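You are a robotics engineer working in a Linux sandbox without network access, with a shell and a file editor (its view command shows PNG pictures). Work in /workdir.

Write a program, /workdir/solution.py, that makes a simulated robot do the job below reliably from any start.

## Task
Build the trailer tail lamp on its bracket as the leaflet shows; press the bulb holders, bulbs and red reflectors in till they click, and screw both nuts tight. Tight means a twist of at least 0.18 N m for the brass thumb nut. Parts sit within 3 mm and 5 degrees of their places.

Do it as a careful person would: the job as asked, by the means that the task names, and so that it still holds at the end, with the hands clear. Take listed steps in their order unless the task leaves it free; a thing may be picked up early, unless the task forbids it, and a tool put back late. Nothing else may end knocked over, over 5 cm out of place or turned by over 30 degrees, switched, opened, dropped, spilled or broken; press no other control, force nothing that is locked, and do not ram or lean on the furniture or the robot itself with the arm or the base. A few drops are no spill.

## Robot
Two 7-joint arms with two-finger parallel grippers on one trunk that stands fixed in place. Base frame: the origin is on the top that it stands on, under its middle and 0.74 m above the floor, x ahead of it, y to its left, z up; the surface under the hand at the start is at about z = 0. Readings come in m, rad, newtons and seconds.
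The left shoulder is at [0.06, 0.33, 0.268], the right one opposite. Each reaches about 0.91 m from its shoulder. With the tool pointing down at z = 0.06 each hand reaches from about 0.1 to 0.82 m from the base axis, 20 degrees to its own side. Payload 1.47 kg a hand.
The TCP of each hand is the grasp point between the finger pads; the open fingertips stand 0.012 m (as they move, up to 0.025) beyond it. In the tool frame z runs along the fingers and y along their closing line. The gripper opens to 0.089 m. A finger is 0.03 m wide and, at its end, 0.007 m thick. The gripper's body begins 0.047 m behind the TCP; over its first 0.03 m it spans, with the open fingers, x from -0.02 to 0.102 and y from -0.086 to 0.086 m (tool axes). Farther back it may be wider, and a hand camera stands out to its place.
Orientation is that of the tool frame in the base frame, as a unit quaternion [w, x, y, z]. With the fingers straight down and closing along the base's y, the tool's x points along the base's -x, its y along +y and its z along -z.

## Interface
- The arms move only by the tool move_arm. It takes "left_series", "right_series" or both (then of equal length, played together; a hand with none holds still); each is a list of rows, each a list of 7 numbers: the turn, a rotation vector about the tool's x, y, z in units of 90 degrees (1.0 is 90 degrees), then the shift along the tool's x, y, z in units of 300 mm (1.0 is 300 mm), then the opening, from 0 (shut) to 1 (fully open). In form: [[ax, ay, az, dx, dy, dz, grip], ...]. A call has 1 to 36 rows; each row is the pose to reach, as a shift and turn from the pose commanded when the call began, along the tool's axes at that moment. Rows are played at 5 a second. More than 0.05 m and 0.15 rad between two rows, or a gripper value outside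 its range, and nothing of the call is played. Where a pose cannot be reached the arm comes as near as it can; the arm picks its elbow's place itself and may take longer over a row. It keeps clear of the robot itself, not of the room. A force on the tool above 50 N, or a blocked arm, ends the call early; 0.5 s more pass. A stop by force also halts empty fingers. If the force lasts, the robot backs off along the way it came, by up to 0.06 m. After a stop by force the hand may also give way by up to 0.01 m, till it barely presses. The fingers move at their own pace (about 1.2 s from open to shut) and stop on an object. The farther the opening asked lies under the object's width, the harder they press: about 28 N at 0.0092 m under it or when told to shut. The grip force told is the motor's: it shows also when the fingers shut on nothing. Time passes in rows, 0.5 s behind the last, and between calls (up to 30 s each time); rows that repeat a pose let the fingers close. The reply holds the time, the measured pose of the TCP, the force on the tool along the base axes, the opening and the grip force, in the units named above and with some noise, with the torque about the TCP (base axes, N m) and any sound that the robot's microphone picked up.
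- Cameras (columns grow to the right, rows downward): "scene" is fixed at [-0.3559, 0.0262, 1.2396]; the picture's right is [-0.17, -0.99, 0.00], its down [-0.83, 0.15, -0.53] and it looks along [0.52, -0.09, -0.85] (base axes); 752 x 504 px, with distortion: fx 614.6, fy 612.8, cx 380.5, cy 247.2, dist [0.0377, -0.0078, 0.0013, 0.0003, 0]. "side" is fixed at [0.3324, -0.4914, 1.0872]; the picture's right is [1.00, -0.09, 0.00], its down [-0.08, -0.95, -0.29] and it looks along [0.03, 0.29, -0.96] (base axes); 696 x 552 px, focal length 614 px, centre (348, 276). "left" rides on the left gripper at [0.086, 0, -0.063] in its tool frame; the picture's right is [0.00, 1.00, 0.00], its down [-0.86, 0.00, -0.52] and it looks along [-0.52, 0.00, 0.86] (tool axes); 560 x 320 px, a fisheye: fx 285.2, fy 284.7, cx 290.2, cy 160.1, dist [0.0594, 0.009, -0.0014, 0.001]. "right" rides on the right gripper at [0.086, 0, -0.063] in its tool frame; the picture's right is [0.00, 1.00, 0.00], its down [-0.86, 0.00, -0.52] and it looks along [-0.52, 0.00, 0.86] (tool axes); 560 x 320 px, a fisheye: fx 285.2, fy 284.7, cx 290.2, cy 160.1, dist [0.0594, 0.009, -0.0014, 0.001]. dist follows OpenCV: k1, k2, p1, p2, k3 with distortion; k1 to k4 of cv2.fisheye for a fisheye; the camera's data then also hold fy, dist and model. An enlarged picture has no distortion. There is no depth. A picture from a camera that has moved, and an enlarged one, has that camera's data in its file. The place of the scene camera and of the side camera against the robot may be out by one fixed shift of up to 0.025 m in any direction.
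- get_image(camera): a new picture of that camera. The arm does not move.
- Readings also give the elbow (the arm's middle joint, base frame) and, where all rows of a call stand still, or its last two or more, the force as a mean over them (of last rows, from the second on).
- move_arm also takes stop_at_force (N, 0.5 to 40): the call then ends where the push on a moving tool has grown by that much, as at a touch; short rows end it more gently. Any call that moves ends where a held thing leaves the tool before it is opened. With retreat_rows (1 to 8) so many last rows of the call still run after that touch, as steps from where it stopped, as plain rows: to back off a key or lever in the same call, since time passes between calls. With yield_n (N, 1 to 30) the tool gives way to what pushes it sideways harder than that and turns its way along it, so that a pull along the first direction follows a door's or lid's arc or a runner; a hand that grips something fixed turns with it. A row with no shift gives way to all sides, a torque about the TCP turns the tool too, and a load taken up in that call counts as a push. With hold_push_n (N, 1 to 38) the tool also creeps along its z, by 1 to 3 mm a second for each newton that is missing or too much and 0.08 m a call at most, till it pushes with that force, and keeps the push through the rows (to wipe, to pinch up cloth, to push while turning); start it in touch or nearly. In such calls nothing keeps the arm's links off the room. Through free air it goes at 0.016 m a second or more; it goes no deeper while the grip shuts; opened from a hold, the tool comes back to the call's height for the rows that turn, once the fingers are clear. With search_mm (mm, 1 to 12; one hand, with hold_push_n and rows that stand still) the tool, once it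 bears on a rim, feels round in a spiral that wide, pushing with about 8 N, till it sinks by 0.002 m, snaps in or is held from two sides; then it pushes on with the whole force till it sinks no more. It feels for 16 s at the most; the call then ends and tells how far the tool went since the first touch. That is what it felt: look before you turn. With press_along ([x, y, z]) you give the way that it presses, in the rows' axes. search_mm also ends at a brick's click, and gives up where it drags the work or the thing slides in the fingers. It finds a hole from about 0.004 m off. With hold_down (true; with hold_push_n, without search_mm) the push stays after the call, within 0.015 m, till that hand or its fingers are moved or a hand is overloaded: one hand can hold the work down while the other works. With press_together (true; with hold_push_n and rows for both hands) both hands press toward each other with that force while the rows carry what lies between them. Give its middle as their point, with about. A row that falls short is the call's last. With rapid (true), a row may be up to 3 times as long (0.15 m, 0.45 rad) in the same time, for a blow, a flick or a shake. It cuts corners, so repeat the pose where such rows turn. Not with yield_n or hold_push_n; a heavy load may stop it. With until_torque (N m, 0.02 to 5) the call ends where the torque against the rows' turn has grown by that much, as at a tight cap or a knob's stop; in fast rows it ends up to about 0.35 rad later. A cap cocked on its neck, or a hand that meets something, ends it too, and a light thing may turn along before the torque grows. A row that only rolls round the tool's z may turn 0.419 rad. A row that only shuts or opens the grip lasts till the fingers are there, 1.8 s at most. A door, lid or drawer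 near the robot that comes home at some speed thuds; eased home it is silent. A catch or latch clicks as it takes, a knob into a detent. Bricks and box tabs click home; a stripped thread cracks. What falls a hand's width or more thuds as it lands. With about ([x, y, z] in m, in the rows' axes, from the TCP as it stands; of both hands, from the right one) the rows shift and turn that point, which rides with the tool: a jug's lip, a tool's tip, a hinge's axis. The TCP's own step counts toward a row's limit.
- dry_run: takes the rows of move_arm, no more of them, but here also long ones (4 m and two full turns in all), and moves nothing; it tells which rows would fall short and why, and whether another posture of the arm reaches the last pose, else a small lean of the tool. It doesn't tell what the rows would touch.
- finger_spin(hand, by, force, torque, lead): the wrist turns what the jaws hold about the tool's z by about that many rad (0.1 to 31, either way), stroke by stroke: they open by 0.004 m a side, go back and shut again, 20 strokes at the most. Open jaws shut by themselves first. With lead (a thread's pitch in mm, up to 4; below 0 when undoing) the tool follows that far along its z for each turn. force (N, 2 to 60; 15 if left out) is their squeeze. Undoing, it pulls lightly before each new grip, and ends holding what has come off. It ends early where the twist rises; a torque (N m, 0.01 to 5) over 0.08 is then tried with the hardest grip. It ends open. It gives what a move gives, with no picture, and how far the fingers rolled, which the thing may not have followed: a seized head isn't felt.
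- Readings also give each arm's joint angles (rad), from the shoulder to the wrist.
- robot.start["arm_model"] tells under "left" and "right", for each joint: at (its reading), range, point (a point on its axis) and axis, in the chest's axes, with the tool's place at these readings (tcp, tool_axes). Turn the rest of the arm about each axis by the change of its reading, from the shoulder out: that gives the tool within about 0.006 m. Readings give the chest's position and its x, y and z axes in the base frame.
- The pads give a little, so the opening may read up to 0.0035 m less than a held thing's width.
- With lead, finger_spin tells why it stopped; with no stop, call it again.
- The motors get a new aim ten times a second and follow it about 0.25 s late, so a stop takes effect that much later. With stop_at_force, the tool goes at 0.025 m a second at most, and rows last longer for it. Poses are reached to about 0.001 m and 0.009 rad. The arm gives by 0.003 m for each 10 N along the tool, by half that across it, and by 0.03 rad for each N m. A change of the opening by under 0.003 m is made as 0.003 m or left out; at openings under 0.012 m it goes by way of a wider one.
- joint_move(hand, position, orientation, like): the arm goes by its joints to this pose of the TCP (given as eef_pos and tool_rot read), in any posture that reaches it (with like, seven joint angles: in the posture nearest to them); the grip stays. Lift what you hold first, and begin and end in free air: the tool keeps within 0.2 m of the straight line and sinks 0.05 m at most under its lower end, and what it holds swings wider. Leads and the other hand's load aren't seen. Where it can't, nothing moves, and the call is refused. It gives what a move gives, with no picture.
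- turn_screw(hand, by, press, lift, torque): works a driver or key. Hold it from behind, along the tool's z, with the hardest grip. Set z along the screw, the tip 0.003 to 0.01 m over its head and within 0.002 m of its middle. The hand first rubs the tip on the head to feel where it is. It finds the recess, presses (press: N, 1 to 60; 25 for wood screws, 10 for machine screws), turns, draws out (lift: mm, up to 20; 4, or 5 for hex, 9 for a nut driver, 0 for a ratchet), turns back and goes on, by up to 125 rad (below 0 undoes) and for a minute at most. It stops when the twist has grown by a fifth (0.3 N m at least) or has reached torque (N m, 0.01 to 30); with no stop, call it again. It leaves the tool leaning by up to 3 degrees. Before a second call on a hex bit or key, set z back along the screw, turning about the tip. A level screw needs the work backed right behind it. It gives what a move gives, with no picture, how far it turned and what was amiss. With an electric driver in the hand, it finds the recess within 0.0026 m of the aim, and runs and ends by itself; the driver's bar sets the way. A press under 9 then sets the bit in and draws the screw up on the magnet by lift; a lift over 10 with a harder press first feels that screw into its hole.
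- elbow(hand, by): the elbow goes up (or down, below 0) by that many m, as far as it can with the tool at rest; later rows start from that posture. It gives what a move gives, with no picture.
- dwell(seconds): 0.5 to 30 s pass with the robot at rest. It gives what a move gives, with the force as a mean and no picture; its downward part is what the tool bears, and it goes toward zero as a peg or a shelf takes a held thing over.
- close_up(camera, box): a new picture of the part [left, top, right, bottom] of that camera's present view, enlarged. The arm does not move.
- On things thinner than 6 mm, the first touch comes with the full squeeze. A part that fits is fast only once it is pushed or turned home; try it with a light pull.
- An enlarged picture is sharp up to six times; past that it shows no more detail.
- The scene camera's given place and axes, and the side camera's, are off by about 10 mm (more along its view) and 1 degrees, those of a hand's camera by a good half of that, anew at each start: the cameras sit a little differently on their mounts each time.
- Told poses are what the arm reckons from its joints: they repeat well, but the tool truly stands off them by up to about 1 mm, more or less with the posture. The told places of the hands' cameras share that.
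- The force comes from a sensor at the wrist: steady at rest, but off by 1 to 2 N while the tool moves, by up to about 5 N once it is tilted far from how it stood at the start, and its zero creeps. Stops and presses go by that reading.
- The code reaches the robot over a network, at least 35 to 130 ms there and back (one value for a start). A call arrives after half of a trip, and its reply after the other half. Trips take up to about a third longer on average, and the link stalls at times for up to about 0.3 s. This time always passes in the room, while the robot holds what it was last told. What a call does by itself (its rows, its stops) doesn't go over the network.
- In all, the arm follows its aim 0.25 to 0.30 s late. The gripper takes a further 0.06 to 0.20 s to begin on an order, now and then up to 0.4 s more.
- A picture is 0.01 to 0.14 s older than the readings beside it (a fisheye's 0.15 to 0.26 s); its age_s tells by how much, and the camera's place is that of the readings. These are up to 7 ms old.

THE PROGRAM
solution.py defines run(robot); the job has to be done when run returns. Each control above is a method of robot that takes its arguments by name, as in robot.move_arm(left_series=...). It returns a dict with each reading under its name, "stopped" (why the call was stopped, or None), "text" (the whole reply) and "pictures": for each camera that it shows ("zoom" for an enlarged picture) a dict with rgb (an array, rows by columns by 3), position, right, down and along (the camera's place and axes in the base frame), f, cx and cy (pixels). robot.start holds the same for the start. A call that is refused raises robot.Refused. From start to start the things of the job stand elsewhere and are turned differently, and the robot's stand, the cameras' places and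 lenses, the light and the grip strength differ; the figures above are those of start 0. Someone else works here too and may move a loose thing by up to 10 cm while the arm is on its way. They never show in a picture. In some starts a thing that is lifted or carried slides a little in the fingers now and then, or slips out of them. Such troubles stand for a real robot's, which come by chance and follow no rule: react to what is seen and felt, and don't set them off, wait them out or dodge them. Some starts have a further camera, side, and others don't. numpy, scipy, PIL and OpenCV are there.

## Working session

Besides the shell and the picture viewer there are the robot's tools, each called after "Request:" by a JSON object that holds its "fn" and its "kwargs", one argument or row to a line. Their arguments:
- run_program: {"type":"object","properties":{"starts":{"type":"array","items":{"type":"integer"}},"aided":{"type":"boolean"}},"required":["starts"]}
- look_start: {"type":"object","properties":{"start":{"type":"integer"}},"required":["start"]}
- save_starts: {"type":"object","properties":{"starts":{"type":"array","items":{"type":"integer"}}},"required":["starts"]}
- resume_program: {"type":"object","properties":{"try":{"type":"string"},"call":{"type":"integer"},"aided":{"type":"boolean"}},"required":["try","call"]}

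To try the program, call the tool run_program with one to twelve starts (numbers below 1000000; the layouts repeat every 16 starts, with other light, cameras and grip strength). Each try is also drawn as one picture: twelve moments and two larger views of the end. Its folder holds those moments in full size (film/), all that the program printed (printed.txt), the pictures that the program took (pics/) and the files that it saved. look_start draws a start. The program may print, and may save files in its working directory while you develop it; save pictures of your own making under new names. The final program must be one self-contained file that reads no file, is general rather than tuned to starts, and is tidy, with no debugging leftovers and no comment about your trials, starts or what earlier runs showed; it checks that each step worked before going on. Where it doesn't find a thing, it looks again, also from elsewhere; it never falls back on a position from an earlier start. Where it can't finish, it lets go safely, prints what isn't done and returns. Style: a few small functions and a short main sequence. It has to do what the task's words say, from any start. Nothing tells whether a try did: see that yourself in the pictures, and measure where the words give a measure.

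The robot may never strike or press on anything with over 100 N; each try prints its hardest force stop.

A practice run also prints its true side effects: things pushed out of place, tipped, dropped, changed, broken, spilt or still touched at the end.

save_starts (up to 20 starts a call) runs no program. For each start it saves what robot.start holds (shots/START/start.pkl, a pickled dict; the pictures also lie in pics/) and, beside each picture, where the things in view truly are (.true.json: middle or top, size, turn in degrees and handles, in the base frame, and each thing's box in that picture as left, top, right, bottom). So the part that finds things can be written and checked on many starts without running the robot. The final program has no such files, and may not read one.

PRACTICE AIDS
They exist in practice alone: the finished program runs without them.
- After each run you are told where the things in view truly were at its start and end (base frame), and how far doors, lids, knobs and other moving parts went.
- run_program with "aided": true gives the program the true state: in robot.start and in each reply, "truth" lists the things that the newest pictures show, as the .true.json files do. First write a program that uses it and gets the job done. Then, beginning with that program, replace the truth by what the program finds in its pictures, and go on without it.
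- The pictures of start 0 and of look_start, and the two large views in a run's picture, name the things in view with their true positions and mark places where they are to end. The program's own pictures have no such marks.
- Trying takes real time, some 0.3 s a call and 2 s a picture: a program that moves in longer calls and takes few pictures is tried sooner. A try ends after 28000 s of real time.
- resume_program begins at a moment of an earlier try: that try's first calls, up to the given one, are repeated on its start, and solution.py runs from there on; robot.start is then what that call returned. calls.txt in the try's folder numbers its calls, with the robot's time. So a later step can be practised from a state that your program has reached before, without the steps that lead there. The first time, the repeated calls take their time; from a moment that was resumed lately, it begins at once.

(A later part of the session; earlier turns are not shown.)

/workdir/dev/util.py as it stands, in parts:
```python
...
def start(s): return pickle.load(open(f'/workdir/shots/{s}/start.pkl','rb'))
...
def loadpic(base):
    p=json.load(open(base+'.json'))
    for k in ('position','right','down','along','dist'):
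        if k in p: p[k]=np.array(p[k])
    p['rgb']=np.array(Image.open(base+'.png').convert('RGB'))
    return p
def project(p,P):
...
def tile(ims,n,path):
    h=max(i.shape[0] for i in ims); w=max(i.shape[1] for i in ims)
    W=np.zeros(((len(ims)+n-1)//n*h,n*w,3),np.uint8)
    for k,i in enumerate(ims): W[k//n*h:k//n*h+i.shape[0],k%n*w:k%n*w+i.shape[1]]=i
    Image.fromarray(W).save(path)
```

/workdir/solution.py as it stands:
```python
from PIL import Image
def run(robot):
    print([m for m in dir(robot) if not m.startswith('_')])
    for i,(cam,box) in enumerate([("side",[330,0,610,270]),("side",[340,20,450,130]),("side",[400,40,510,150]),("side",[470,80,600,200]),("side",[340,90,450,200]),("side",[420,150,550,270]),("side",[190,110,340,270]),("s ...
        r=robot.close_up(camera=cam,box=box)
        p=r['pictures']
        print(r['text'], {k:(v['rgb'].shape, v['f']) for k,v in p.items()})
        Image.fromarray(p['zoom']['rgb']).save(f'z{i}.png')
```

View /tmp/a.png

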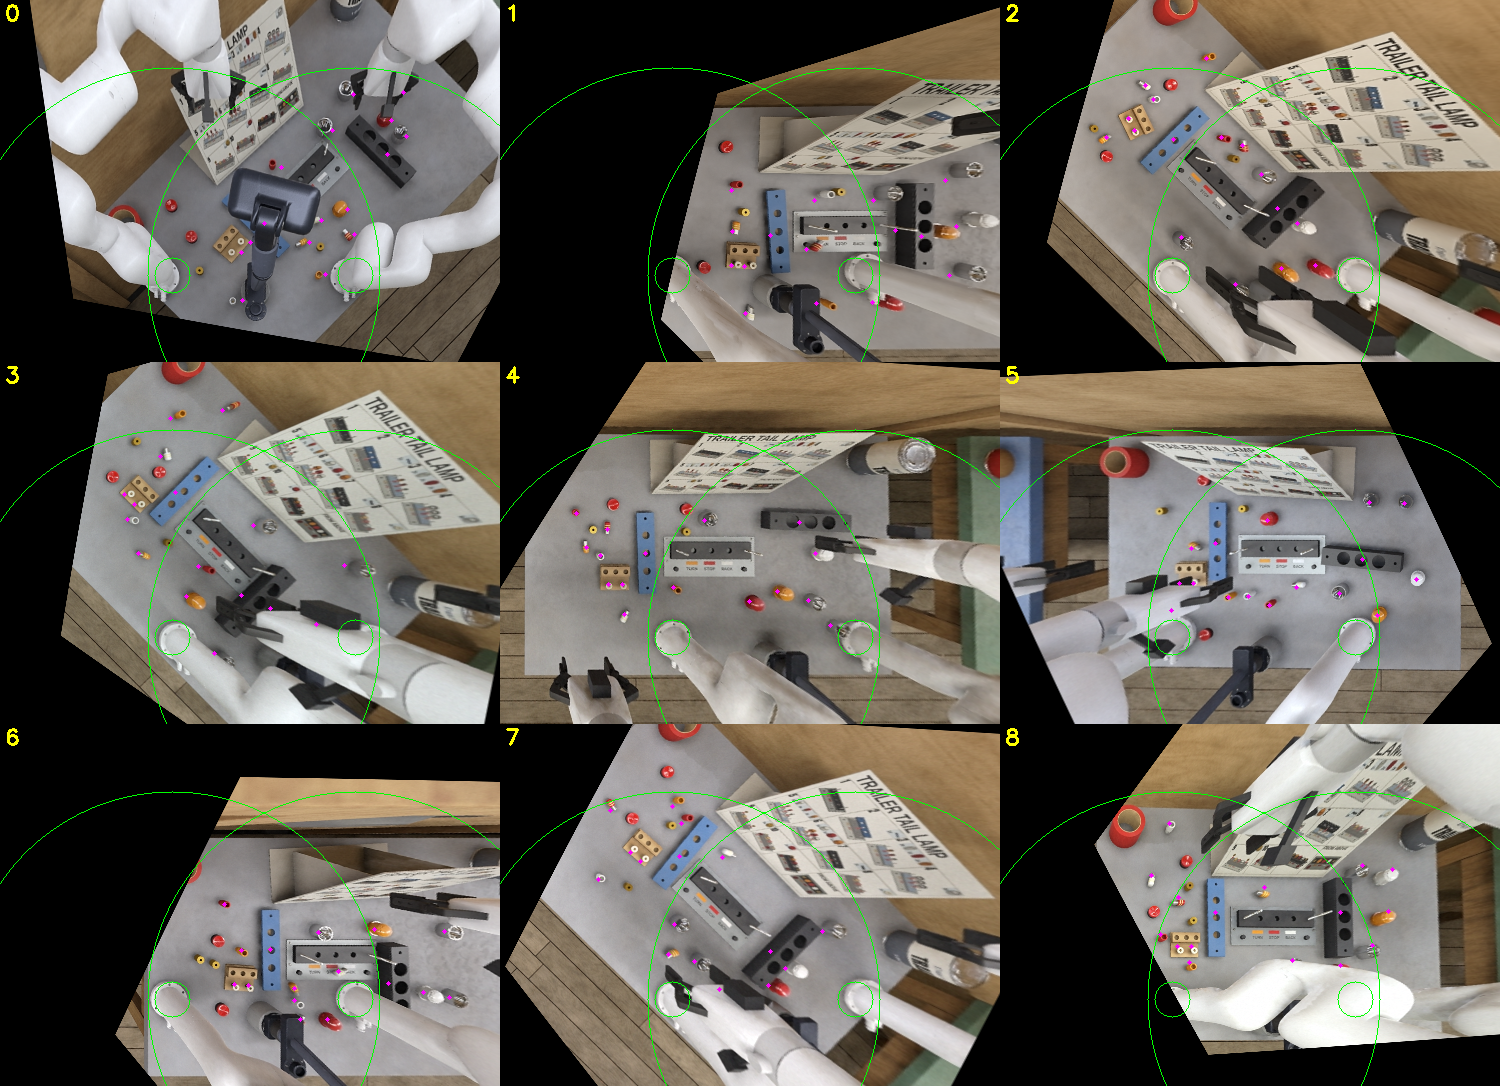

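View /tmp/b.png

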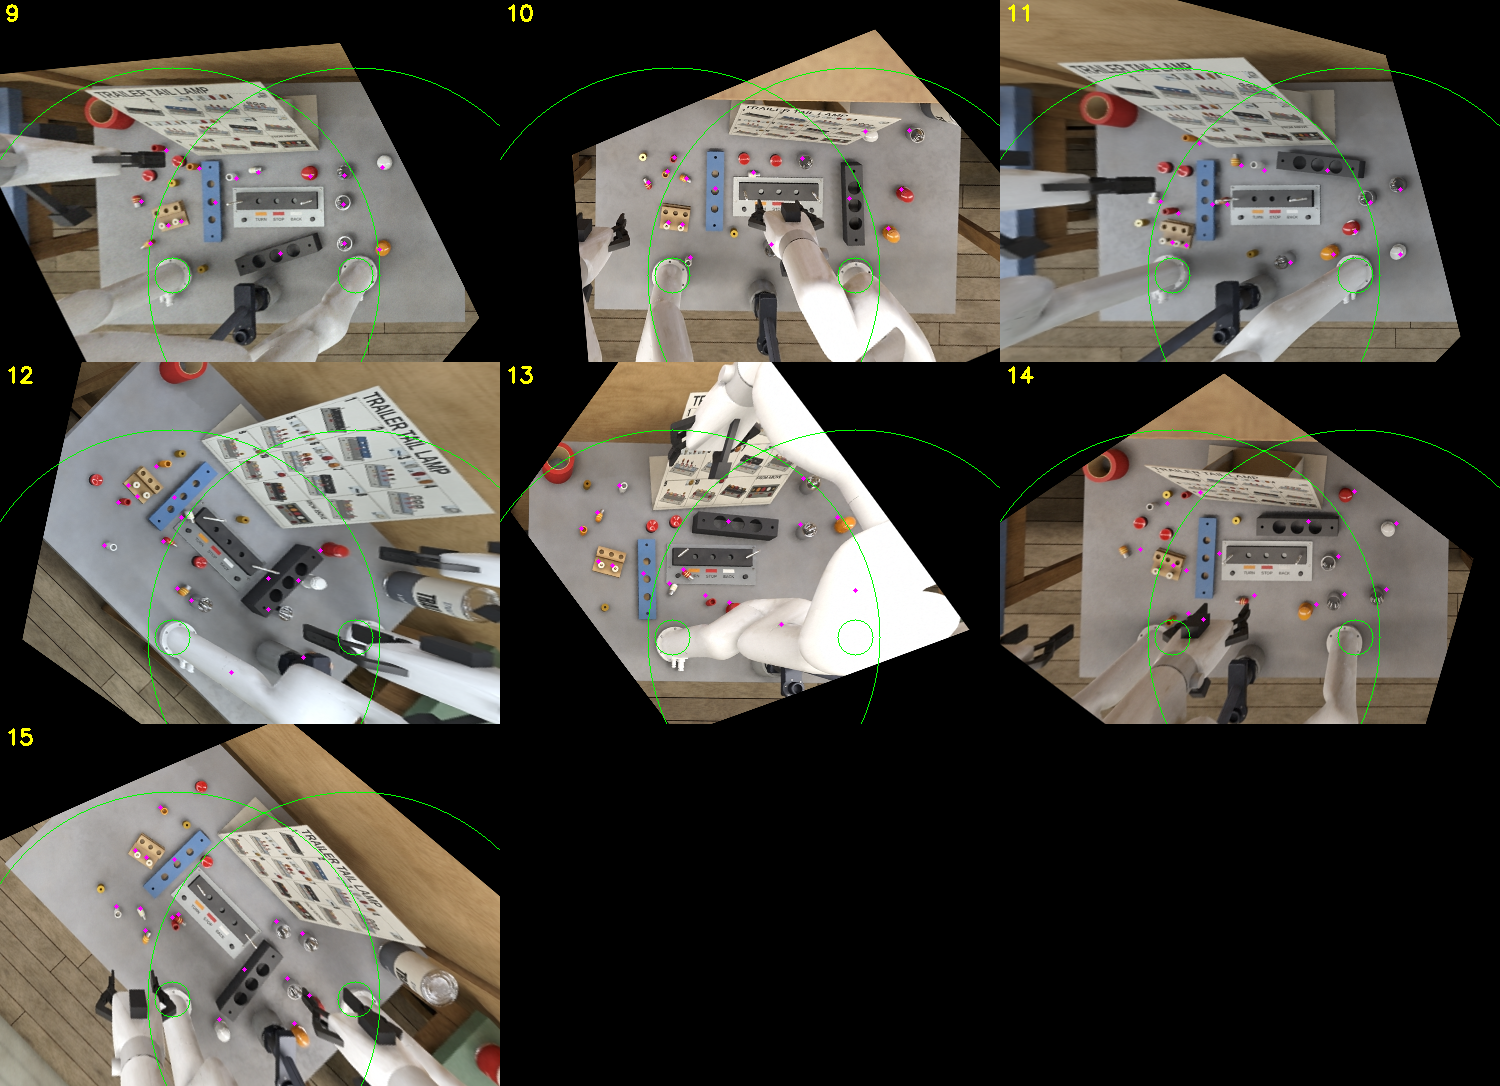

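```bash
cd /workdir; cat > dev/base0.py <<'EOF'
import numpy as np, time, pickle, json
from scipy.spatial.transform import Rotation as Rot
from PIL import Image
np.set_printoptions(precision=4,suppress=True,linewidth=150)
def down(yaw,tilt=0):
    return (Rot.from_euler('z',yaw)*Rot.from_matrix(np.diag([1.,-1,-1]))*Rot.from_euler('y',tilt)).as_matrix()
class B:
    def __init__(s,robot):
        s.r=robot; s.last=robot.start; s.grip={'left':1,'right':1}; s.n=0
    def pose(s,h):
        q=s.last[h+'_tool_rot']; return np.array(s.last[h+'_eef_pos']),Rot.from_quat([*q[1:],q[0]]).as_matrix()
    def call(s,name,**k):
        t=time.time(); r=getattr(s.r,name)(**k)
        if 'left_eef_pos' in r: s.last=r
        s.dt=time.time()-t
        return r
    def rows(s,h,p,R,step=.04,turn=.13,grip=None):
        p0,R0=s.pose(h); R=R0 if R is None else R
        d=R0.T@(np.array(p)-p0); w=Rot.from_matrix(R0.T@R).as_rotvec()
        n=int(max(1,np.ceil(np.linalg.norm(d)/step),np.ceil(np.linalg.norm(w)/turn)))
        if grip is not None: s.grip[h]=grip
        return [[*(w*k/n/(np.pi/2)),*(d*k/n/.3),s.grip[h]] for k in range(1,n+1)]
    def go(s,h,p,R=None,step=.04,grip=None,hold=0,**k):
        rows=s.rows(h,p,R,step,grip=grip); rows+=rows[-1:]*hold
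        r=s.call('move_arm',**{h+'_series':rows},**k)
        print(h,'go',np.array(p),'->',np.array(r[h+'_eef_pos']),'q',r[h+'_joint angles'],'F',r[h+'_contact_force'],'w',r[h+'_gripper_width'],r['stopped'],'t',r['clock'],'%.1f'%s.dt)
        return r
    def jm(s,h,p,R,**k):
        q=Rot.from_matrix(R).as_quat()
        try: r=s.call('joint_move',hand=h,position=list(map(float,p)),orientation=[q[3],*q[:3]],**k)
        except s.r.Refused as e: print('refused',e); return
        print(h,'jm',np.array(p),'->',np.array(r[h+'_eef_pos']),'q',r[h+'_joint angles'],r['stopped'],'t',r['clock'],'%.1f'%s.dt)
        return r
    def pic(s,cam,name,box=None):
        r=s.call('close_up',camera=cam,box=box) if box else s.call('get_image',camera=cam)
        p=r['pictures']['zoom' if box else cam]
        Image.fromarray(p['rgb']).save(name+'.png')
        d={k:(v.tolist() if hasattr(v,'tolist') else v) for k,v in p.items() if k!='rgb'}
        d['state']={k:v for k,v in s.last.items() if k not in('pictures','text','arm_model','truth')}
        json.dump(d,open(name+'.json','w'))
        return r
EOF
cat dev/base0.py > solution.py; cat >> solution.py <<'EOF'
def run(robot):
    b=B(robot)
    r=b.go('left',[.35,.3,.36],down(np.pi))
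    print(r['text'], r.keys(), list(r['pictures']))
    r=b.pic('left','a0'); print(r['text'],r.keys(),b.dt)
    r=b.pic('left','a1',[140,80,420,240]); print(r['text'],r.keys(),b.dt,{k:v for k,v in r['pictures']['zoom'].items() if k!='rgb'})
    r=b.pic('left','a2',[0,0,560,320]); print(r['text'],r.keys(),b.dt,{k:v for k,v in r['pictures']['zoom'].items() if k!='rgb'})
    for y in (150,120,60,0,-60,-120,-150):
        b.go('left',[.35,.3,.36],down(np.radians(y)))
    r=b.call('dry_run',left_series=[[0,0,0,0,0,0,1],[0,0,0,3,0,0,1]]); print(r,b.dt)
    r=b.call('dry_run',left_series=[[0,0,0,0,0,0.1,1]]); print(r,b.dt)
    r=b.jm('left',[.35,.3,.36],down(np.radians(30))); print(r['text'])
    b.go('left',[.35,.2,.3],down(0))
    # right camera looks horizontally along +y
    al=np.array([0,1,0.]); dn=np.array([0,0,-1.]); 
    C=np.array([np.cross(dn,al),dn,al]).T
    M=np.array([[0,1,0],[-.8563,0,-.5165],[-.5165,0,.8563]]).T
    for al,dn,pos in [([0,1,0.],[0,0,1.],[.35,-.25,.38])]:
        C=np.array([np.cross(dn,al),dn,al]).T
        R=C@M.T
        b.jm('right',np.array(pos)-R@[.086,0,-.063],R)
    for i,y in enumerate((0,90,180)):
        b.go('left',[.35,.2,.3],down(np.radians(y-1)))
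        b.pic('right',f'g{i}',[140,40,440,280])
        b.pic('right',f'h{i}')
    b.go('left',[.35,.2,.3],down(np.radians(90)),grip=0.25,hold=5)
    b.pic('right','g3',[140,40,440,280])
    b.pic('left','a3')
    b.pic('scene','s0'); b.pic('side','s1')
    import os; print(os.getcwd(), os.path.exists('/workdir/dev/util.py'))
EOF
```

```text
(no output)
```

Request:
{"fn": "run_program", "kwargs": {
  "starts": [24]
}}

```text
start 24: the program ran to its end; ended at 39 s after 30 calls; force stops 0; side effects: none; picture: runs/004_start24/film.png
truly, at the start (base frame, m): blue lamp gasket middle [0.37, 0.175, 0.014], turned 0.0 degrees; black lamp cover middle [0.37, -0.275, 0.017], turned 0.0 degrees; chrome reflector cup middle [0.198, -0.104, 0.013], turned -145.0 degrees; orange lamp lens middle [0.375, -0.447, 0.019], turned 80.0 degrees; chrome reflector cup middle [0.541, -0.356, 0.013], turned -111.0 degrees; red lamp lens middle [0.182, -0.276, 0.019], turned 78.0 degrees; chrome reflector cup middle [0.251, -0.391, 0.013], turned 126.0 degrees; white lamp lens middle [0.527, -0.462, 0.019], turned -157.0 degrees; nylon washer middle [0.25, 0.31, 0.02], turned -90.0 degrees; nylon washer middle [0.25, 0.26, 0.02], turned -90.0 degrees; orange bulb holder middle [0.192, 0.269, 0.014], turned -166.0 degrees; orange lamp bulb middle [0.461, -0.002, 0.009], turned -107.0 degrees; red bulb holder middle [0.294, 0.372, 0.014], turned -73.0 degrees; red lamp bulb middle [0.424, 0.309, 0.009], turned -88.0 degrees; white bulb holder middle [0.691, 0.34, 0.014], turned -53.0 degrees; white lamp bulb middle [0.504, 0.405, 0.009], turned 167.0 degrees
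truly, at the end (base frame, m): blue lamp gasket middle [0.37, 0.175, 0.014], turned 0.0 degrees; black lamp cover middle [0.37, -0.275, 0.017], turned 0.0 degrees; chrome reflector cup middle [0.198, -0.104, 0.013], turned -145.0 degrees; orange lamp lens middle [0.375, -0.447, 0.019], turned 80.0 degrees; chrome reflector cup middle [0.541, -0.356, 0.013], turned -111.0 degrees; red lamp lens middle [0.182, -0.276, 0.019], turned 78.0 degrees; chrome reflector cup middle [0.251, -0.391, 0.013], turned 126.0 degrees; white lamp lens middle [0.527, -0.462, 0.019], turned -157.0 degrees; nylon washer middle [0.25, 0.31, 0.02], turned -90.0 degrees; nylon washer middle [0.25, 0.26, 0.02], turned -90.0 degrees; orange bulb holder middle [0.192, 0.269, 0.014], turned -166.0 degrees; orange lamp bulb middle [0.461, -0.002, 0.009], turned -107.0 degrees; red bulb holder middle [0.294, 0.372, 0.014], turned -73.0 degrees; red lamp bulb middle [0.424, 0.309, 0.009], turned -88.0 degrees; white bulb holder middle [0.691, 0.34, 0.014], turned -53.0 degrees; white lamp bulb middle [0.504, 0.405, 0.009], turned 167.0 degrees
, 2.091, -0.841, 2.239, -1.367] F [-0.4, -0.1, 0.0] w 0.0888 None t 15.1 1.8
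{'stopped': None, 'text': "left hand would fall short: row 2 (row 2: the arm would meet the robot's body; short by 0.426 m and 0.0 rad; no clear posture reaches the last pose from here; it does with the tool turned by [-0.506, 0.14, 0.0] rad about the base axes)", 'left hand would fall short': "row 2 (row 2: the arm would meet the robot's body; short by 0.426 m and 0.0 rad; no clear posture reaches the last pose from here; it does with the tool turned by [-0.506, 0.14, 0.0] rad about the base axes)", 'pictures': {}} 0.595250129699707
{'stopped': None, 'text': 'every row is in reach', 'every row is in reach': '', 'pictures': {}} 0.1467747688293457
left jm [0.35 0.3  0.36] -> [0.3497 0.2999 0.3595] q [0.155, -0.627, -0.037, 2.217, -0.019, 1.55, 0.649] None t 18.4 3.1
clock: 18.4
left_eef_pos: [0.3497, 0.2999, 0.3595]
left_tool_rot: [0.001, 0.966, 0.259, -0.001]
left_contact_force: [-0.1, 0.0, -0.1]
left_wrist_torque: [0.0, -0.02, 0.01]
left_gripper_width: 0.0888
left_gripper_force: 0.1
left_joint angles: [0.155, -0.627, -0.037, 2.217, -0.019, 1.55, 0.649]
left_elbow: [-0.067, 0.352, 0.5361]
right_eef_pos: [0.3172, -0.0435, 0.3745]
right_tool_rot: [0.0, 0.0, 1.0, 0.0]
right_contact_force: [0.1, 0.0, 0.1]
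right_wrist_torque: [0.0, 0.01, 0.0]
right_gripper_width: 0.0888
right_gripper_force: 0.1
right_joint angles: [0.737, -0.304, 0.084, 1.93, 0.024, 1.515, -2.327]
right_elbow: [0.029, -0.3519, 0.563]
chest position: [0.0001, 0.0001, 0.268]
chest axes: [[1.0, 0.0, 0.0], [0.0, 1.0, 0.0], [0.0, 0.0, 1.0]]
left go [0.35 0.2  0.3 ] -> [0.3504 0.1997 0.3004] q [0.347, -0.553, 0.058, 2.34, 0.031, 1.354, 0.389] F [-0.1, -0.1, 0.0] w 0.0888 None t 20.1 1.8
right jm [ 0.35   -0.1516  0.4211] -> [ 0.35   -0.1516  0.4208] q [-0.243, -0.646, 0.079, 2.356, 1.058, 1.655, 1.354] None t 25.0 5.4
left go [0.35 0.2  0.3 ] -> [0.3514 0.2003 0.2994] q [0.349, -0.55, 0.056, 2.34, 0.028, 1.351, 0.375] F [0.0, 0.0, -0.3] w 0.0888 None t 25.9 0.8
left go [0.35 0.2  0.3 ] -> [0.3494 0.2    0.3   ] q [-0.009, -0.593, 0.33, 2.337, 0.187, 1.377, 1.782] F [-0.1, 0.0, -0.3] w 0.0888 None t 29.6 3.0
left go [0.35 0.2  0.3 ] -> [0.3498 0.1996 0.3   ] q [-0.557, -0.787, 0.691, 2.313, 0.469, 1.496, 3.06] F [-0.2, 0.3, 0.0] w 0.0888 None t 33.3 3.3
left go [0.35 0.2  0.3 ] -> [0.3501 0.1999 0.3003] q [-0.22, -0.644, 0.482, 2.33, 0.286, 1.403, 1.7] F [-0.1, 0.3, 0.1] w 0.022 None t 37.9 4.3
/workdir/runs/004_start24 True
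```

```bash
cd /workdir; cat runs/*start24/printed.txt; ls runs/*start24 runs/*start24/pics
```

```text
left go [0.35 0.3  0.36] -> [0.3494 0.3001 0.3597] q [1.358, -0.99, -0.672, 2.168, -0.564, 1.803, -2.344] F [0.1, -0.2, 0.0] w 0.0888 None t 0.8 0.9
clock: 0.8
left_eef_pos: [0.3494, 0.3001, 0.3597]
left_tool_rot: [0.001, 0.001, 1.0, -0.001]
left_contact_force: [0.1, -0.2, 0.0]
left_wrist_torque: [0.03, 0.02, 0.0]
left_gripper_width: 0.0888
left_gripper_force: 0.0
left_joint angles: [1.358, -0.99, -0.672, 2.168, -0.564, 1.803, -2.344]
left_elbow: [0.0451, 0.5539, 0.4631]
right_eef_pos: [0.3172, -0.0436, 0.3745]
right_tool_rot: [0.0, 0.001, 1.0, 0.0]
right_contact_force: [0.1, 0.1, 0.0]
right_wrist_torque: [-0.02, 0.01, 0.0]
right_gripper_width: 0.0888
right_gripper_force: 0.1
right_joint angles: [0.737, -0.304, 0.084, 1.93, 0.026, 1.515, -2.327]
right_elbow: [0.029, -0.3519, 0.563]
left joints allow a turn about the tool's z of: [1.571, -6.283]
chest position: [0.0001, 0.0001, 0.268]
chest axes: [[1.0, 0.0, 0.0], [0.0, 1.0, 0.0], [0.0, 0.0, 1.0]] dict_keys(['stopped', 'text', 'clock', 'left_eef_pos', 'left_tool_rot', 'left_contact_force', 'left_wrist_torque', 'left_gripper_width', 'left_gripper_force', 'left_joint angles', 'left_elbow', 'right_eef_pos', 'right_tool_rot', 'right_contact_force', 'right_wrist_torque', 'right_gripper_width', 'right_gripper_force', 'right_joint angles', 'right_elbow', "left joints allow a turn about the tool's z of", 'chest position', 'chest axes', 'pictures']) []
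taken dict_keys(['stopped', 'text', 'taken', 'pictures']) 1.8590469360351562
1.82 times; it has an f, cx and cy of its own dict_keys(['stopped', 'text', '1.82 times; it has an f, cx and cy of its own', 'pictures']) 1.7065799236297607 {'position': array([0.2633, 0.3012, 0.4228]), 'right': array([0.0014, 1.    , 0.0006]), 'down': array([ 0.8563, -0.0014,  0.5165]), 'along': array([ 0.5165, -0.0002, -0.8563]), 'f': 519.9, 'cx': 303.1, 'cy': 280.0, 'age_s': 0.183}
0.65 times; it has an f, cx and cy of its own dict_keys(['stopped', 'text', '0.65 times; it has an f, cx and cy of its own', 'pictures']) 1.4995923042297363 {'position': array([0.2634, 0.3011, 0.4229]), 'right': array([0.0014, 1.    , 0.0006]), 'down': array([ 0.8564, -0.0015,  0.5163]), 'along': array([ 0.5163, -0.0001, -0.8564]), 'f': 184.1, 'cx': 298.4, 'cy': 279.9, 'age_s': 0.183}
left go [0.35 0.3  0.36] -> [0.3507 0.2995 0.3601] q [1.508, -1.082, -0.698, 2.147, -0.639, 1.888, -2.761] F [-0.2, 0.0, -0.1] w 0.0888 None t 3.3 1.8
left go [0.35 0.3  0.36] -> [0.3497 0.3007 0.3601] q [1.876, -1.354, -0.658, 2.101, -0.806, 2.166, -2.998] F [-0.2, -0.1, -0.3] w 0.0888 None t 5.0 1.9
left go [0.35 0.3  0.36] -> [0.3507 0.3    0.3597] q [2.581, -1.724, -0.318, 1.981, -0.915, 2.742, -3.061] F [-0.2, 0.0, -0.1] w 0.0888 None t 6.9 2.6
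left go [0.35 0.3  0.36] -> [0.3504 0.3003 0.3597] q [2.58, -1.723, -0.319, 1.983, -0.915, 2.742, -3.06] F [0.0, 0.1, 0.0] w 0.0888 None t 7.8 1.0
left go [0.35 0.3  0.36] -> [0.3504 0.3003 0.3597] q [2.58, -1.723, -0.319, 1.983, -0.915, 2.74, -3.06] F [-0.1, 0.1, 0.1] w 0.0888 None t 8.6 1.1
left go [0.35 0.3  0.36] -> [0.35   0.2999 0.3603] q [1.834, -1.323, -0.668, 2.107, -0.791, 2.129, -0.939] F [-0.3, -0.1, 0.1] w 0.0888 None t 13.5 5.1
left go [0.35 0.3  0.36] -> [0.3498 0.3004 0.36  ] q [1.967, -1.428, -0.627, 2.091, -0.841, 2.239, -1.367] F [-0.4, -0.1, 0.0] w 0.0888 None t 15.1 1.8
{'stopped': None, 'text': "left hand would fall short: row 2 (row 2: the arm would meet the robot's body; short by 0.426 m and 0.0 rad; no clear posture reaches the last pose from here; it does with the tool turned by [-0.506, 0.14, 0.0] rad about the base axes)", 'left hand would fall short': "row 2 (row 2: the arm would meet the robot's body; short by 0.426 m and 0.0 rad; no clear posture reaches the last pose from here; it does with the tool turned by [-0.506, 0.14, 0.0] rad about the base axes)", 'pictures': {}} 0.595250129699707
{'stopped': None, 'text': 'every row is in reach', 'every row is in reach': '', 'pictures': {}} 0.1467747688293457
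left jm [0.35 0.3  0.36] -> [0.3497 0.2999 0.3595] q [0.155, -0.627, -0.037, 2.217, -0.019, 1.55, 0.649] None t 18.4 3.1
clock: 18.4
left_eef_pos: [0.3497, 0.2999, 0.3595]
left_tool_rot: [0.001, 0.966, 0.259, -0.001]
left_contact_force: [-0.1, 0.0, -0.1]
left_wrist_torque: [0.0, -0.02, 0.01]
left_gripper_width: 0.0888
left_gripper_force: 0.1
left_joint angles: [0.155, -0.627, -0.037, 2.217, -0.019, 1.55, 0.649]
left_elbow: [-0.067, 0.352, 0.5361]
right_eef_pos: [0.3172, -0.0435, 0.3745]
right_tool_rot: [0.0, 0.0, 1.0, 0.0]
right_contact_force: [0.1, 0.0, 0.1]
right_wrist_torque: [0.0, 0.01, 0.0]
right_gripper_width: 0.0888
right_gripper_force: 0.1
right_joint angles: [0.737, -0.304, 0.084, 1.93, 0.024, 1.515, -2.327]
right_elbow: [0.029, -0.3519, 0.563]
chest position: [0.0001, 0.0001, 0.268]
chest axes: [[1.0, 0.0, 0.0], [0.0, 1.0, 0.0], [0.0, 0.0, 1.0]]
left go [0.35 0.2  0.3 ] -> [0.3504 0.1997 0.3004] q [0.347, -0.553, 0.058, 2.34, 0.031, 1.354, 0.389] F [-0.1, -0.1, 0.0] w 0.0888 None t 20.1 1.8
right jm [ 0.35   -0.1516  0.4211] -> [ 0.35   -0.1516  0.4208] q [-0.243, -0.646, 0.079, 2.356, 1.058, 1.655, 1.354] None t 25.0 5.4
left go [0.35 0.2  0.3 ] -> [0.3514 0.2003 0.2994] q [0.349, -0.55, 0.056, 2.34, 0.028, 1.351, 0.375] F [0.0, 0.0, -0.3] w 0.0888 None t 25.9 0.8
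left go [0.35 0.2  0.3 ] -> [0.3494 0.2    0.3   ] q [-0.009, -0.593, 0.33, 2.337, 0.187, 1.377, 1.782] F [-0.1, 0.0, -0.3] w 0.0888 None t 29.6 3.0
left go [0.35 0.2  0.3 ] -> [0.3498 0.1996 0.3   ] q [-0.557, -0.787, 0.691, 2.313, 0.469, 1.496, 3.06] F [-0.2, 0.3, 0.0] w 0.0888 None t 33.3 3.3
left go [0.35 0.2  0.3 ] -> [0.3501 0.1999 0.3003] q [-0.22, -0.644, 0.482, 2.33, 0.286, 1.403, 1.7] F [-0.1, 0.3, 0.1] w 0.022 None t 37.9 4.3
/workdir/runs/004_start24 True
runs/004_start24:
a0.json
a0.png
a1.json
a1.png
a2.json
a2.png
a3.json
a3.png
calls.txt
film
film.png
g0.json
g0.png
g1.json
g1.png
g2.json
g2.png
g3.json
g3.png
h0.json
h0.png
h1.json
h1.png
h2.json
h2.png
pics
printed.txt
s0.json
s0.png
s1.json
s1.png
solution.py

runs/004_start24/pics:
000_left.json
000_left.png
000_right.json
000_right.png
000_scene.json
000_scene.png
000_side.json
000_side.png
002_left.json
002_left.png
003_zoom.json
003_zoom.png
004_zoom.json
004_zoom.png
022_zoom.json
022_zoom.png
023_right.json
023_right.png
025_zoom.json
025_zoom.png
026_right.json
026_right.png
029_zoom.json
029_zoom.png
030_right.json
030_right.png
032_zoom.json
032_zoom.png
033_left.json
033_left.png
034_scene.json
034_scene.png
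035_side.json
035_side.png
```

```bash
cd /workdir/dev; python3 - <<'EOF'
from util import *
d='/workdir/runs/004_start24/'
tile([loadpic(d+n)['rgb'] for n in ['g0','g1','g2','g3']],2,'/tmp/a.png')
tile([loadpic(d+n)['rgb'] for n in ['a0','a3','h0','h1','a1','a2']],2,'/tmp/b.png')
for n in ['g0','a1','a2']: print(loadpic(d+n)['rgb'].shape)
EOF
```

```text
(560, 560, 3)
(560, 560, 3)
(560, 560, 3)
```

View /tmp/a.png

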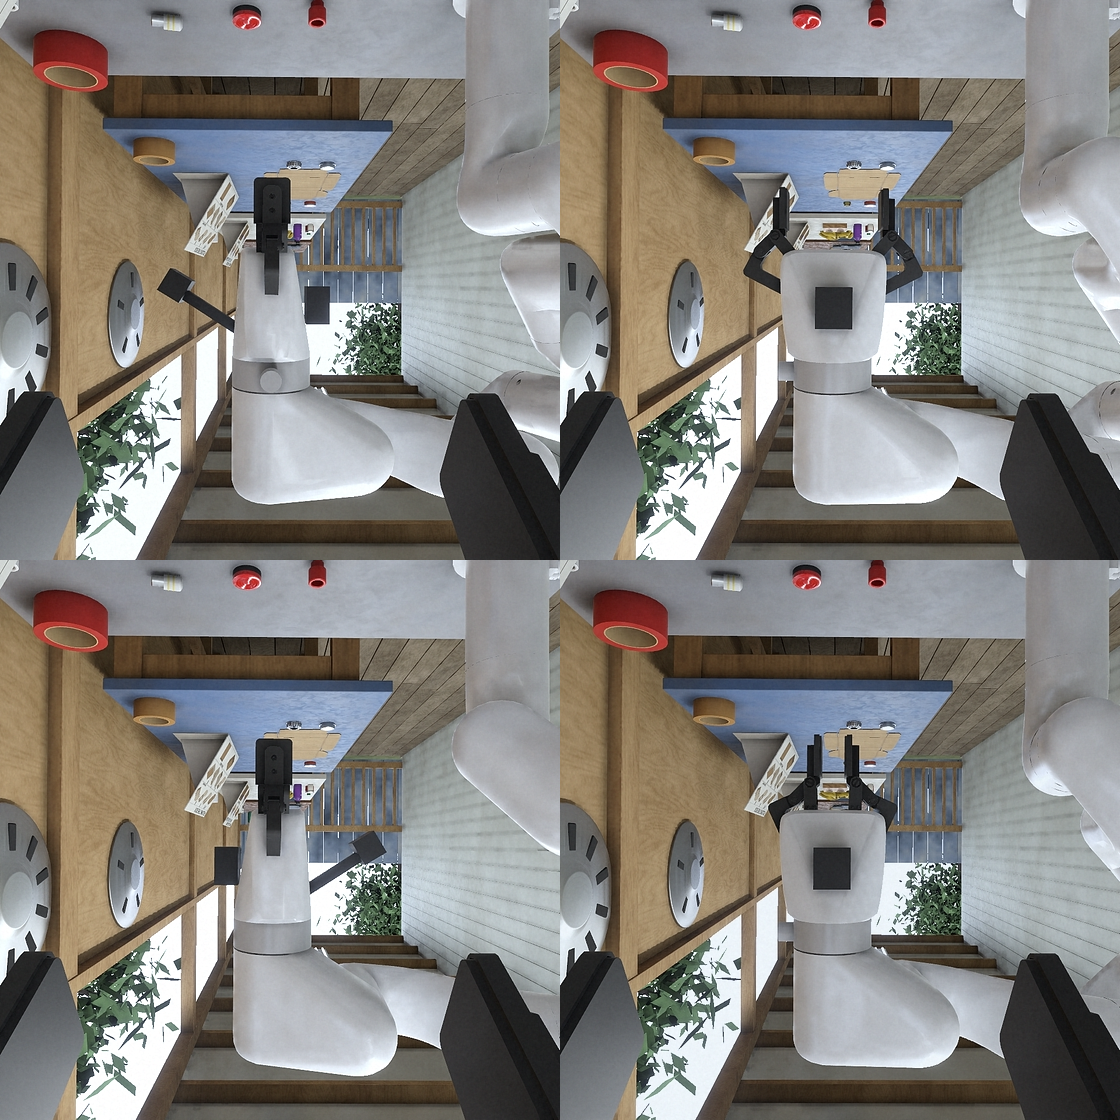

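View /tmp/b.png

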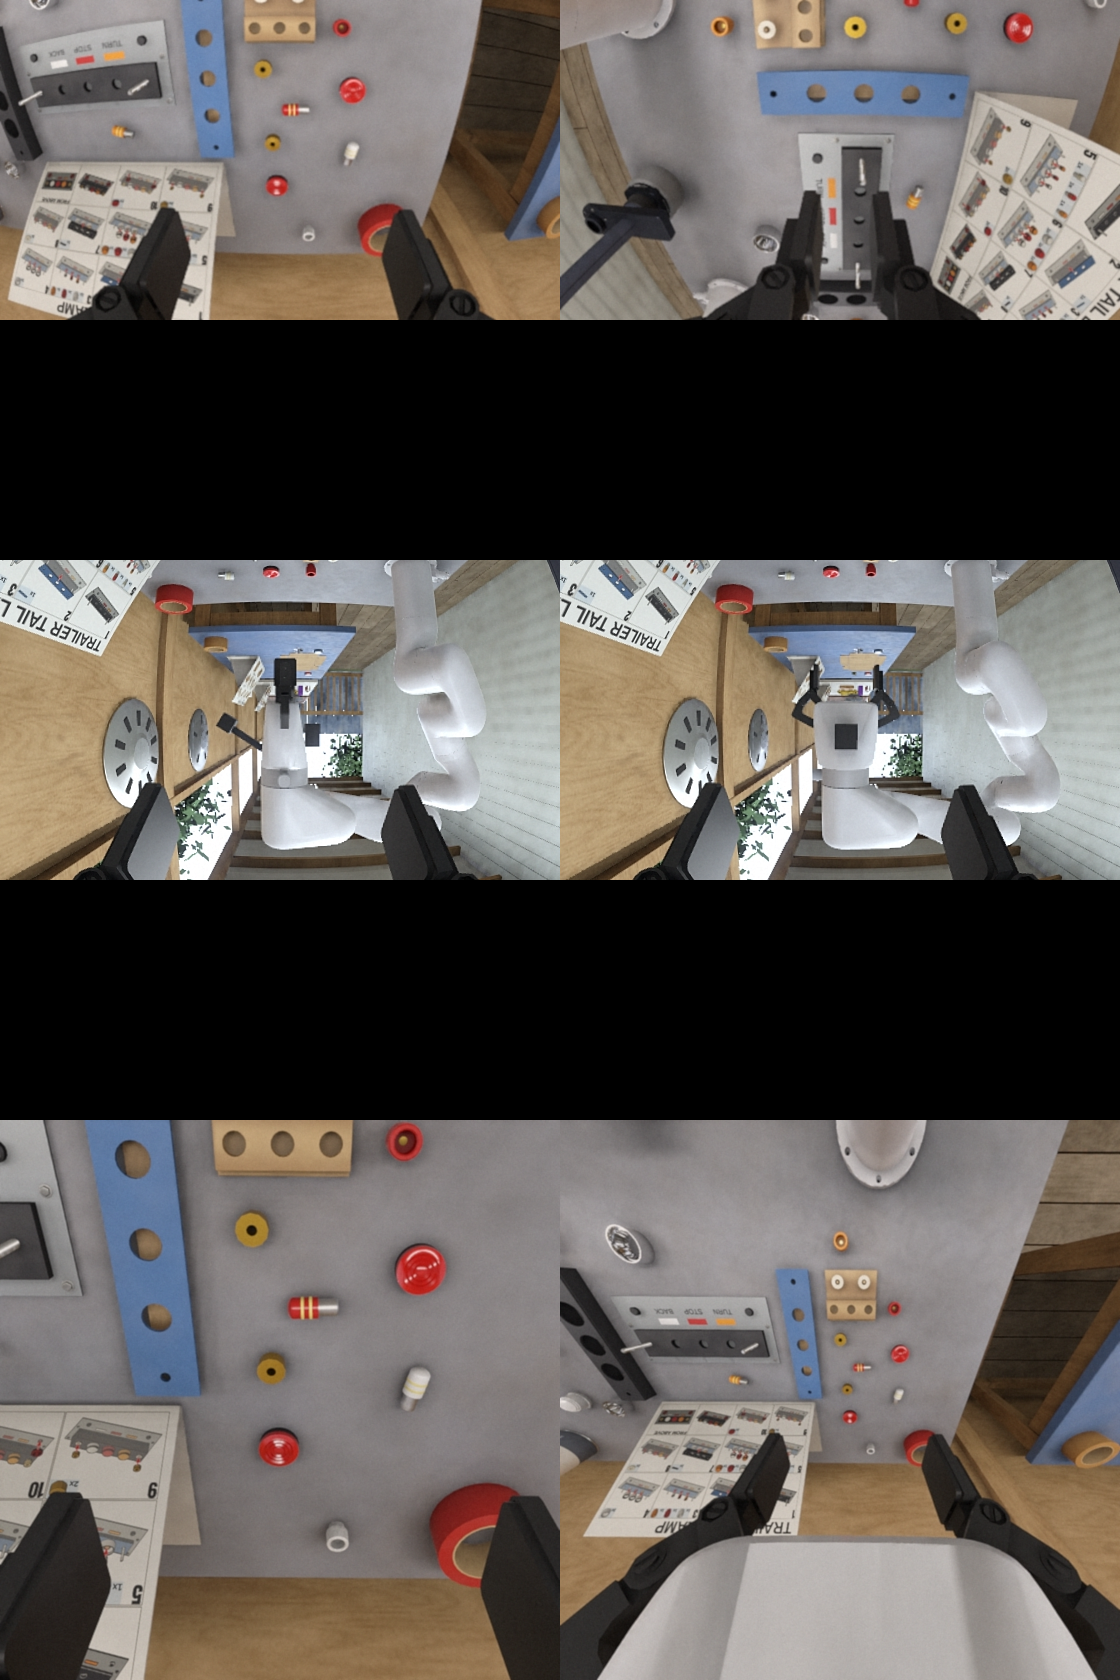

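```bash
cd /workdir/dev; cat >> util.py <<'EOF'
from scipy.spatial.transform import Rotation as Rot
np.set_printoptions(precision=4,suppress=True,linewidth=150)
def plane(p,o,ex,ey,x0,x1,y0,y1,res,grid=0.02):
    X,Y=np.meshgrid(np.arange(x0,x1,res),np.arange(y1,y0,-res))
    uv=project(p,np.array(o)+X[...,None]*np.array(ex)+Y[...,None]*np.array(ey)).astype(np.float32)
    im=cv2.remap(p['rgb'],uv[...,0],uv[...,1],cv2.INTER_CUBIC)
    if grid:
        ov=im.copy()
        for x in np.arange(np.ceil(x0/grid),x1/grid)*grid:
            c=int(round((x-x0)/res)); cv2.line(ov,(c,0),(c,9999),(0,255,0),1); cv2.putText(im,'%d'%round(x*1000),(c+1,10),0,.33,(255,0,255),1)
        for y in np.arange(np.ceil(y0/grid),y1/grid)*grid:
            c=int(round((y1-y)/res)); cv2.line(ov,(0,c),(9999,c),(0,255,0),1); cv2.putText(im,'%d'%round(y*1000),(1,c-1),0,.33,(255,0,255),1)
        im=cv2.addWeighted(im,.75,ov,.25,0)
    return im
def pose(st,h):
    q=st[h+'_tool_rot']; return np.array(st[h+'_eef_pos']),Rot.from_quat([*q[1:],q[0]]).as_matrix()
EOF
python3 - <<'EOF'
from util import *
d='/workdir/runs/004_start24/'
ims=[]
for n,ax in [('g0',0),('g1',1),('g3',1)]:
    p=loadpic(d+n); o,R=pose(p['state'],'left')
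    ims.append(plane(p,o,R[:,ax],-R[:,2],-.13,.13,-.04,.31,.0005))
tile(ims,3,'/tmp/a.png')
EOF
python3 - <<'EOF'
import sys; sys.path.insert(0,'/workdir/dev')
from util import *
ims=[]
for s in list(range(32)):
    for c in ('scene','side'):
        p=start(s)['pictures'][c]
        uv=project(p,[[0,0,0],[0,0,.7],[-.1,0,.5]])
        h,w=p['rgb'].shape[:2]
        if (uv>0).all() and (uv[:,0]<w).all() and (uv[:,1]<h).all(): print(s,c,p['position'])
EOF
```

```text
0 scene [-0.3559  0.0262  1.2396]
1 side [-0.0601 -0.0761  1.1358]
9 side [-0.0744  0.0508  1.075 ]
11 side [-0.0847 -0.1379  1.0648]
17 scene [-0.1445  0.2476  0.9908]
17 side [ 0.2353 -0.31    1.169 ]
21 scene [-0.0403  0.3743  0.9983]
22 side [-0.1582 -0.2195  1.1236]
27 side [-0.4783  1.0721  1.2271]
```

View /tmp/a.png

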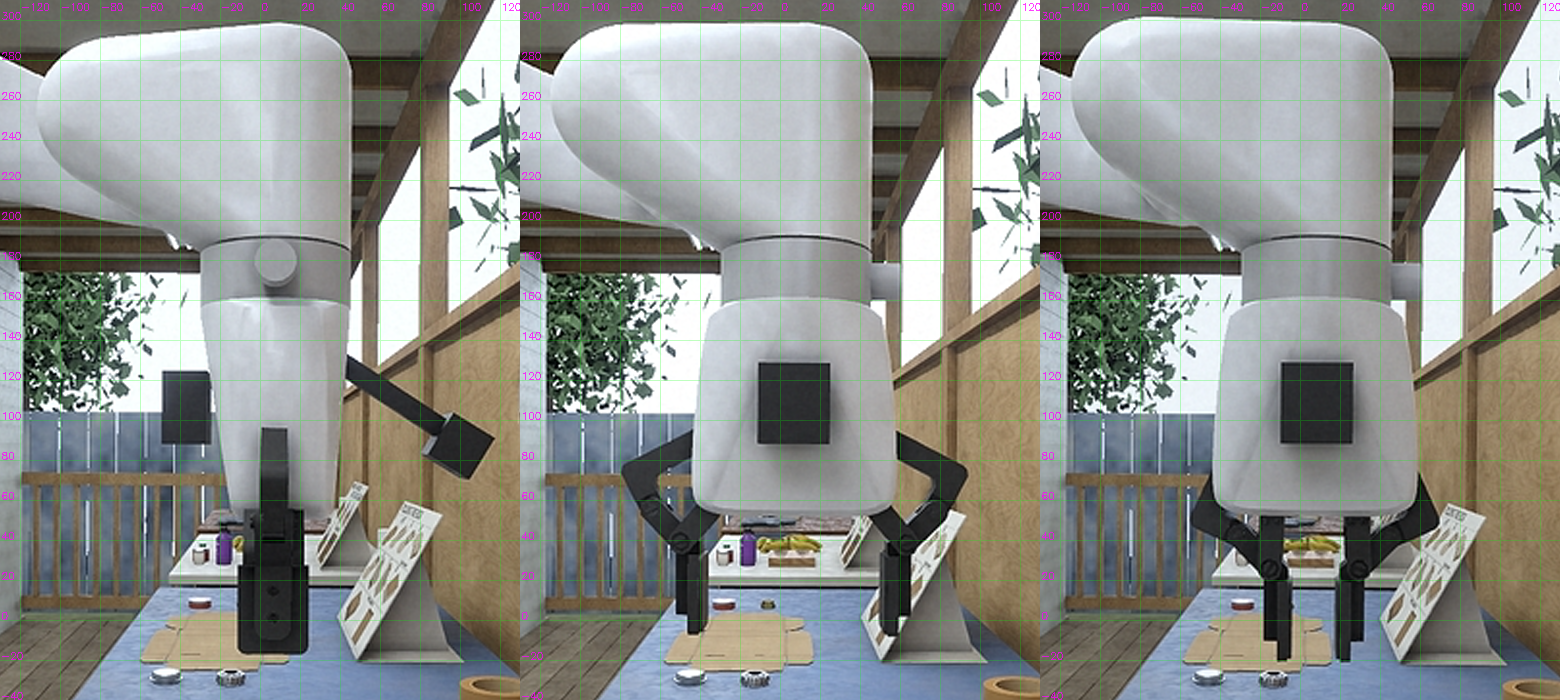

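```bash
cd /workdir; cat >> dev/base0.py <<'EOF'
MOUNT=np.array([[0,1,0],[-.8563,0,-.5165],[-.5165,0,.8563]]).T
def fish(b,h,P):
    p,R=b.pose(h); d=(R@MOUNT).T@(np.array(P)-p-R@[.086,0,-.063])
    r=np.hypot(d[0],d[1])+1e-9; t=np.arctan2(r,d[2]); t*=1+.0594*t*t+.009*t**4
    return np.array([290.2,160.1])+285*d[:2]/r*t, np.linalg.norm(d)
def zoom(b,h,name,P,size):
    c,D=fish(b,h,P); r=285*np.arctan(size/2/D)
    box=[max(0,c[0]-r),max(0,c[1]-r),min(560,c[0]+r),min(320,c[1]+r)]
    try: return b.pic(h,name,[int(round(v)) for v in box])
    except b.r.Refused as e: print(name,'refused',e)
def aim(P,yaw,dist,ang):
    """tool pose whose camera axis points at P; ang is the axis' angle from the vertical"""
    R=down(yaw,np.radians(31.1-ang)); al=R@MOUNT[:,2]
    return np.array(P)-al*dist-R@[.086,0,-.063],R
EOF
cat dev/base0.py > solution.py; cat >> solution.py <<'EOF'
def run(robot):
    b=B(robot)
    b.jm('left',[.2,.6,.35],down(np.radians(90)))
    b.jm('right',[.35,-.2,.3],down(0),like=[0,-.5,0,2,0,1.5,0])
    C=[.355,-.04,.005]
    for i,(yaw,ang) in enumerate([(0,0),(90,15),(170,10),(-90,30),(0,31)]):
        p,R=aim(C,np.radians(yaw),.27,ang)
        if b.jm('right',p,R):
            zoom(b,'right',f'br{i}',C,.33)
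            if i in(0,4):
                for k,y in enumerate((-.14,-.04,.06)): zoom(b,'right',f'br{i}_{k}',[.355,y,0.01],.14)
    for n,P,sz in [('cup',[.198,-.104,.013],.08),('lens',[.375,-.447,.019],.08),('cover',[.37,-.275,.017],.32)]:
        for k,ang in enumerate((0,45)):
            p,R=aim(P,np.radians(0),.25 if sz>.1 else .2,ang)
            if b.jm('right',p,R): zoom(b,'right',f'{n}{k}',P,sz)
    b.jm('right',[.2,-.55,.35],down(np.radians(-60)))
    for n,P,sz in [('gasket',[.37,.175,.014],.32),('rack',[.27,.285,.015],.14),('holder',[.294,.372,.014],.05),('bulb',[.424,.309,.009],.06)]:
        for k,ang in enumerate((0,45)):
            p,R=aim(P,np.radians(0 if n!='gasket' else 90),.25 if sz>.2 else .2,ang)
            if b.jm('left',p,R): zoom(b,'left',f'{n}{k}',P,sz)
    for k,(al,dn,pos) in enumerate([([0,1,0.],[0,0,1.],[.0,-.52,.62]),([-1,0,0.],[0,0,1.],[.45,0,.45])]):
        C=np.array([np.cross(dn,al),dn,al]).T
        R=C@MOUNT.T
        if k==0: continue
        if b.jm('right',np.array(pos)-R@[.086,0,-.063],R): b.pic('right',f'mast{k}',[60,0,520,320])
    b.pic('scene','s0'); b.pic('side','s1')
EOF
```

```text
(no output)
```

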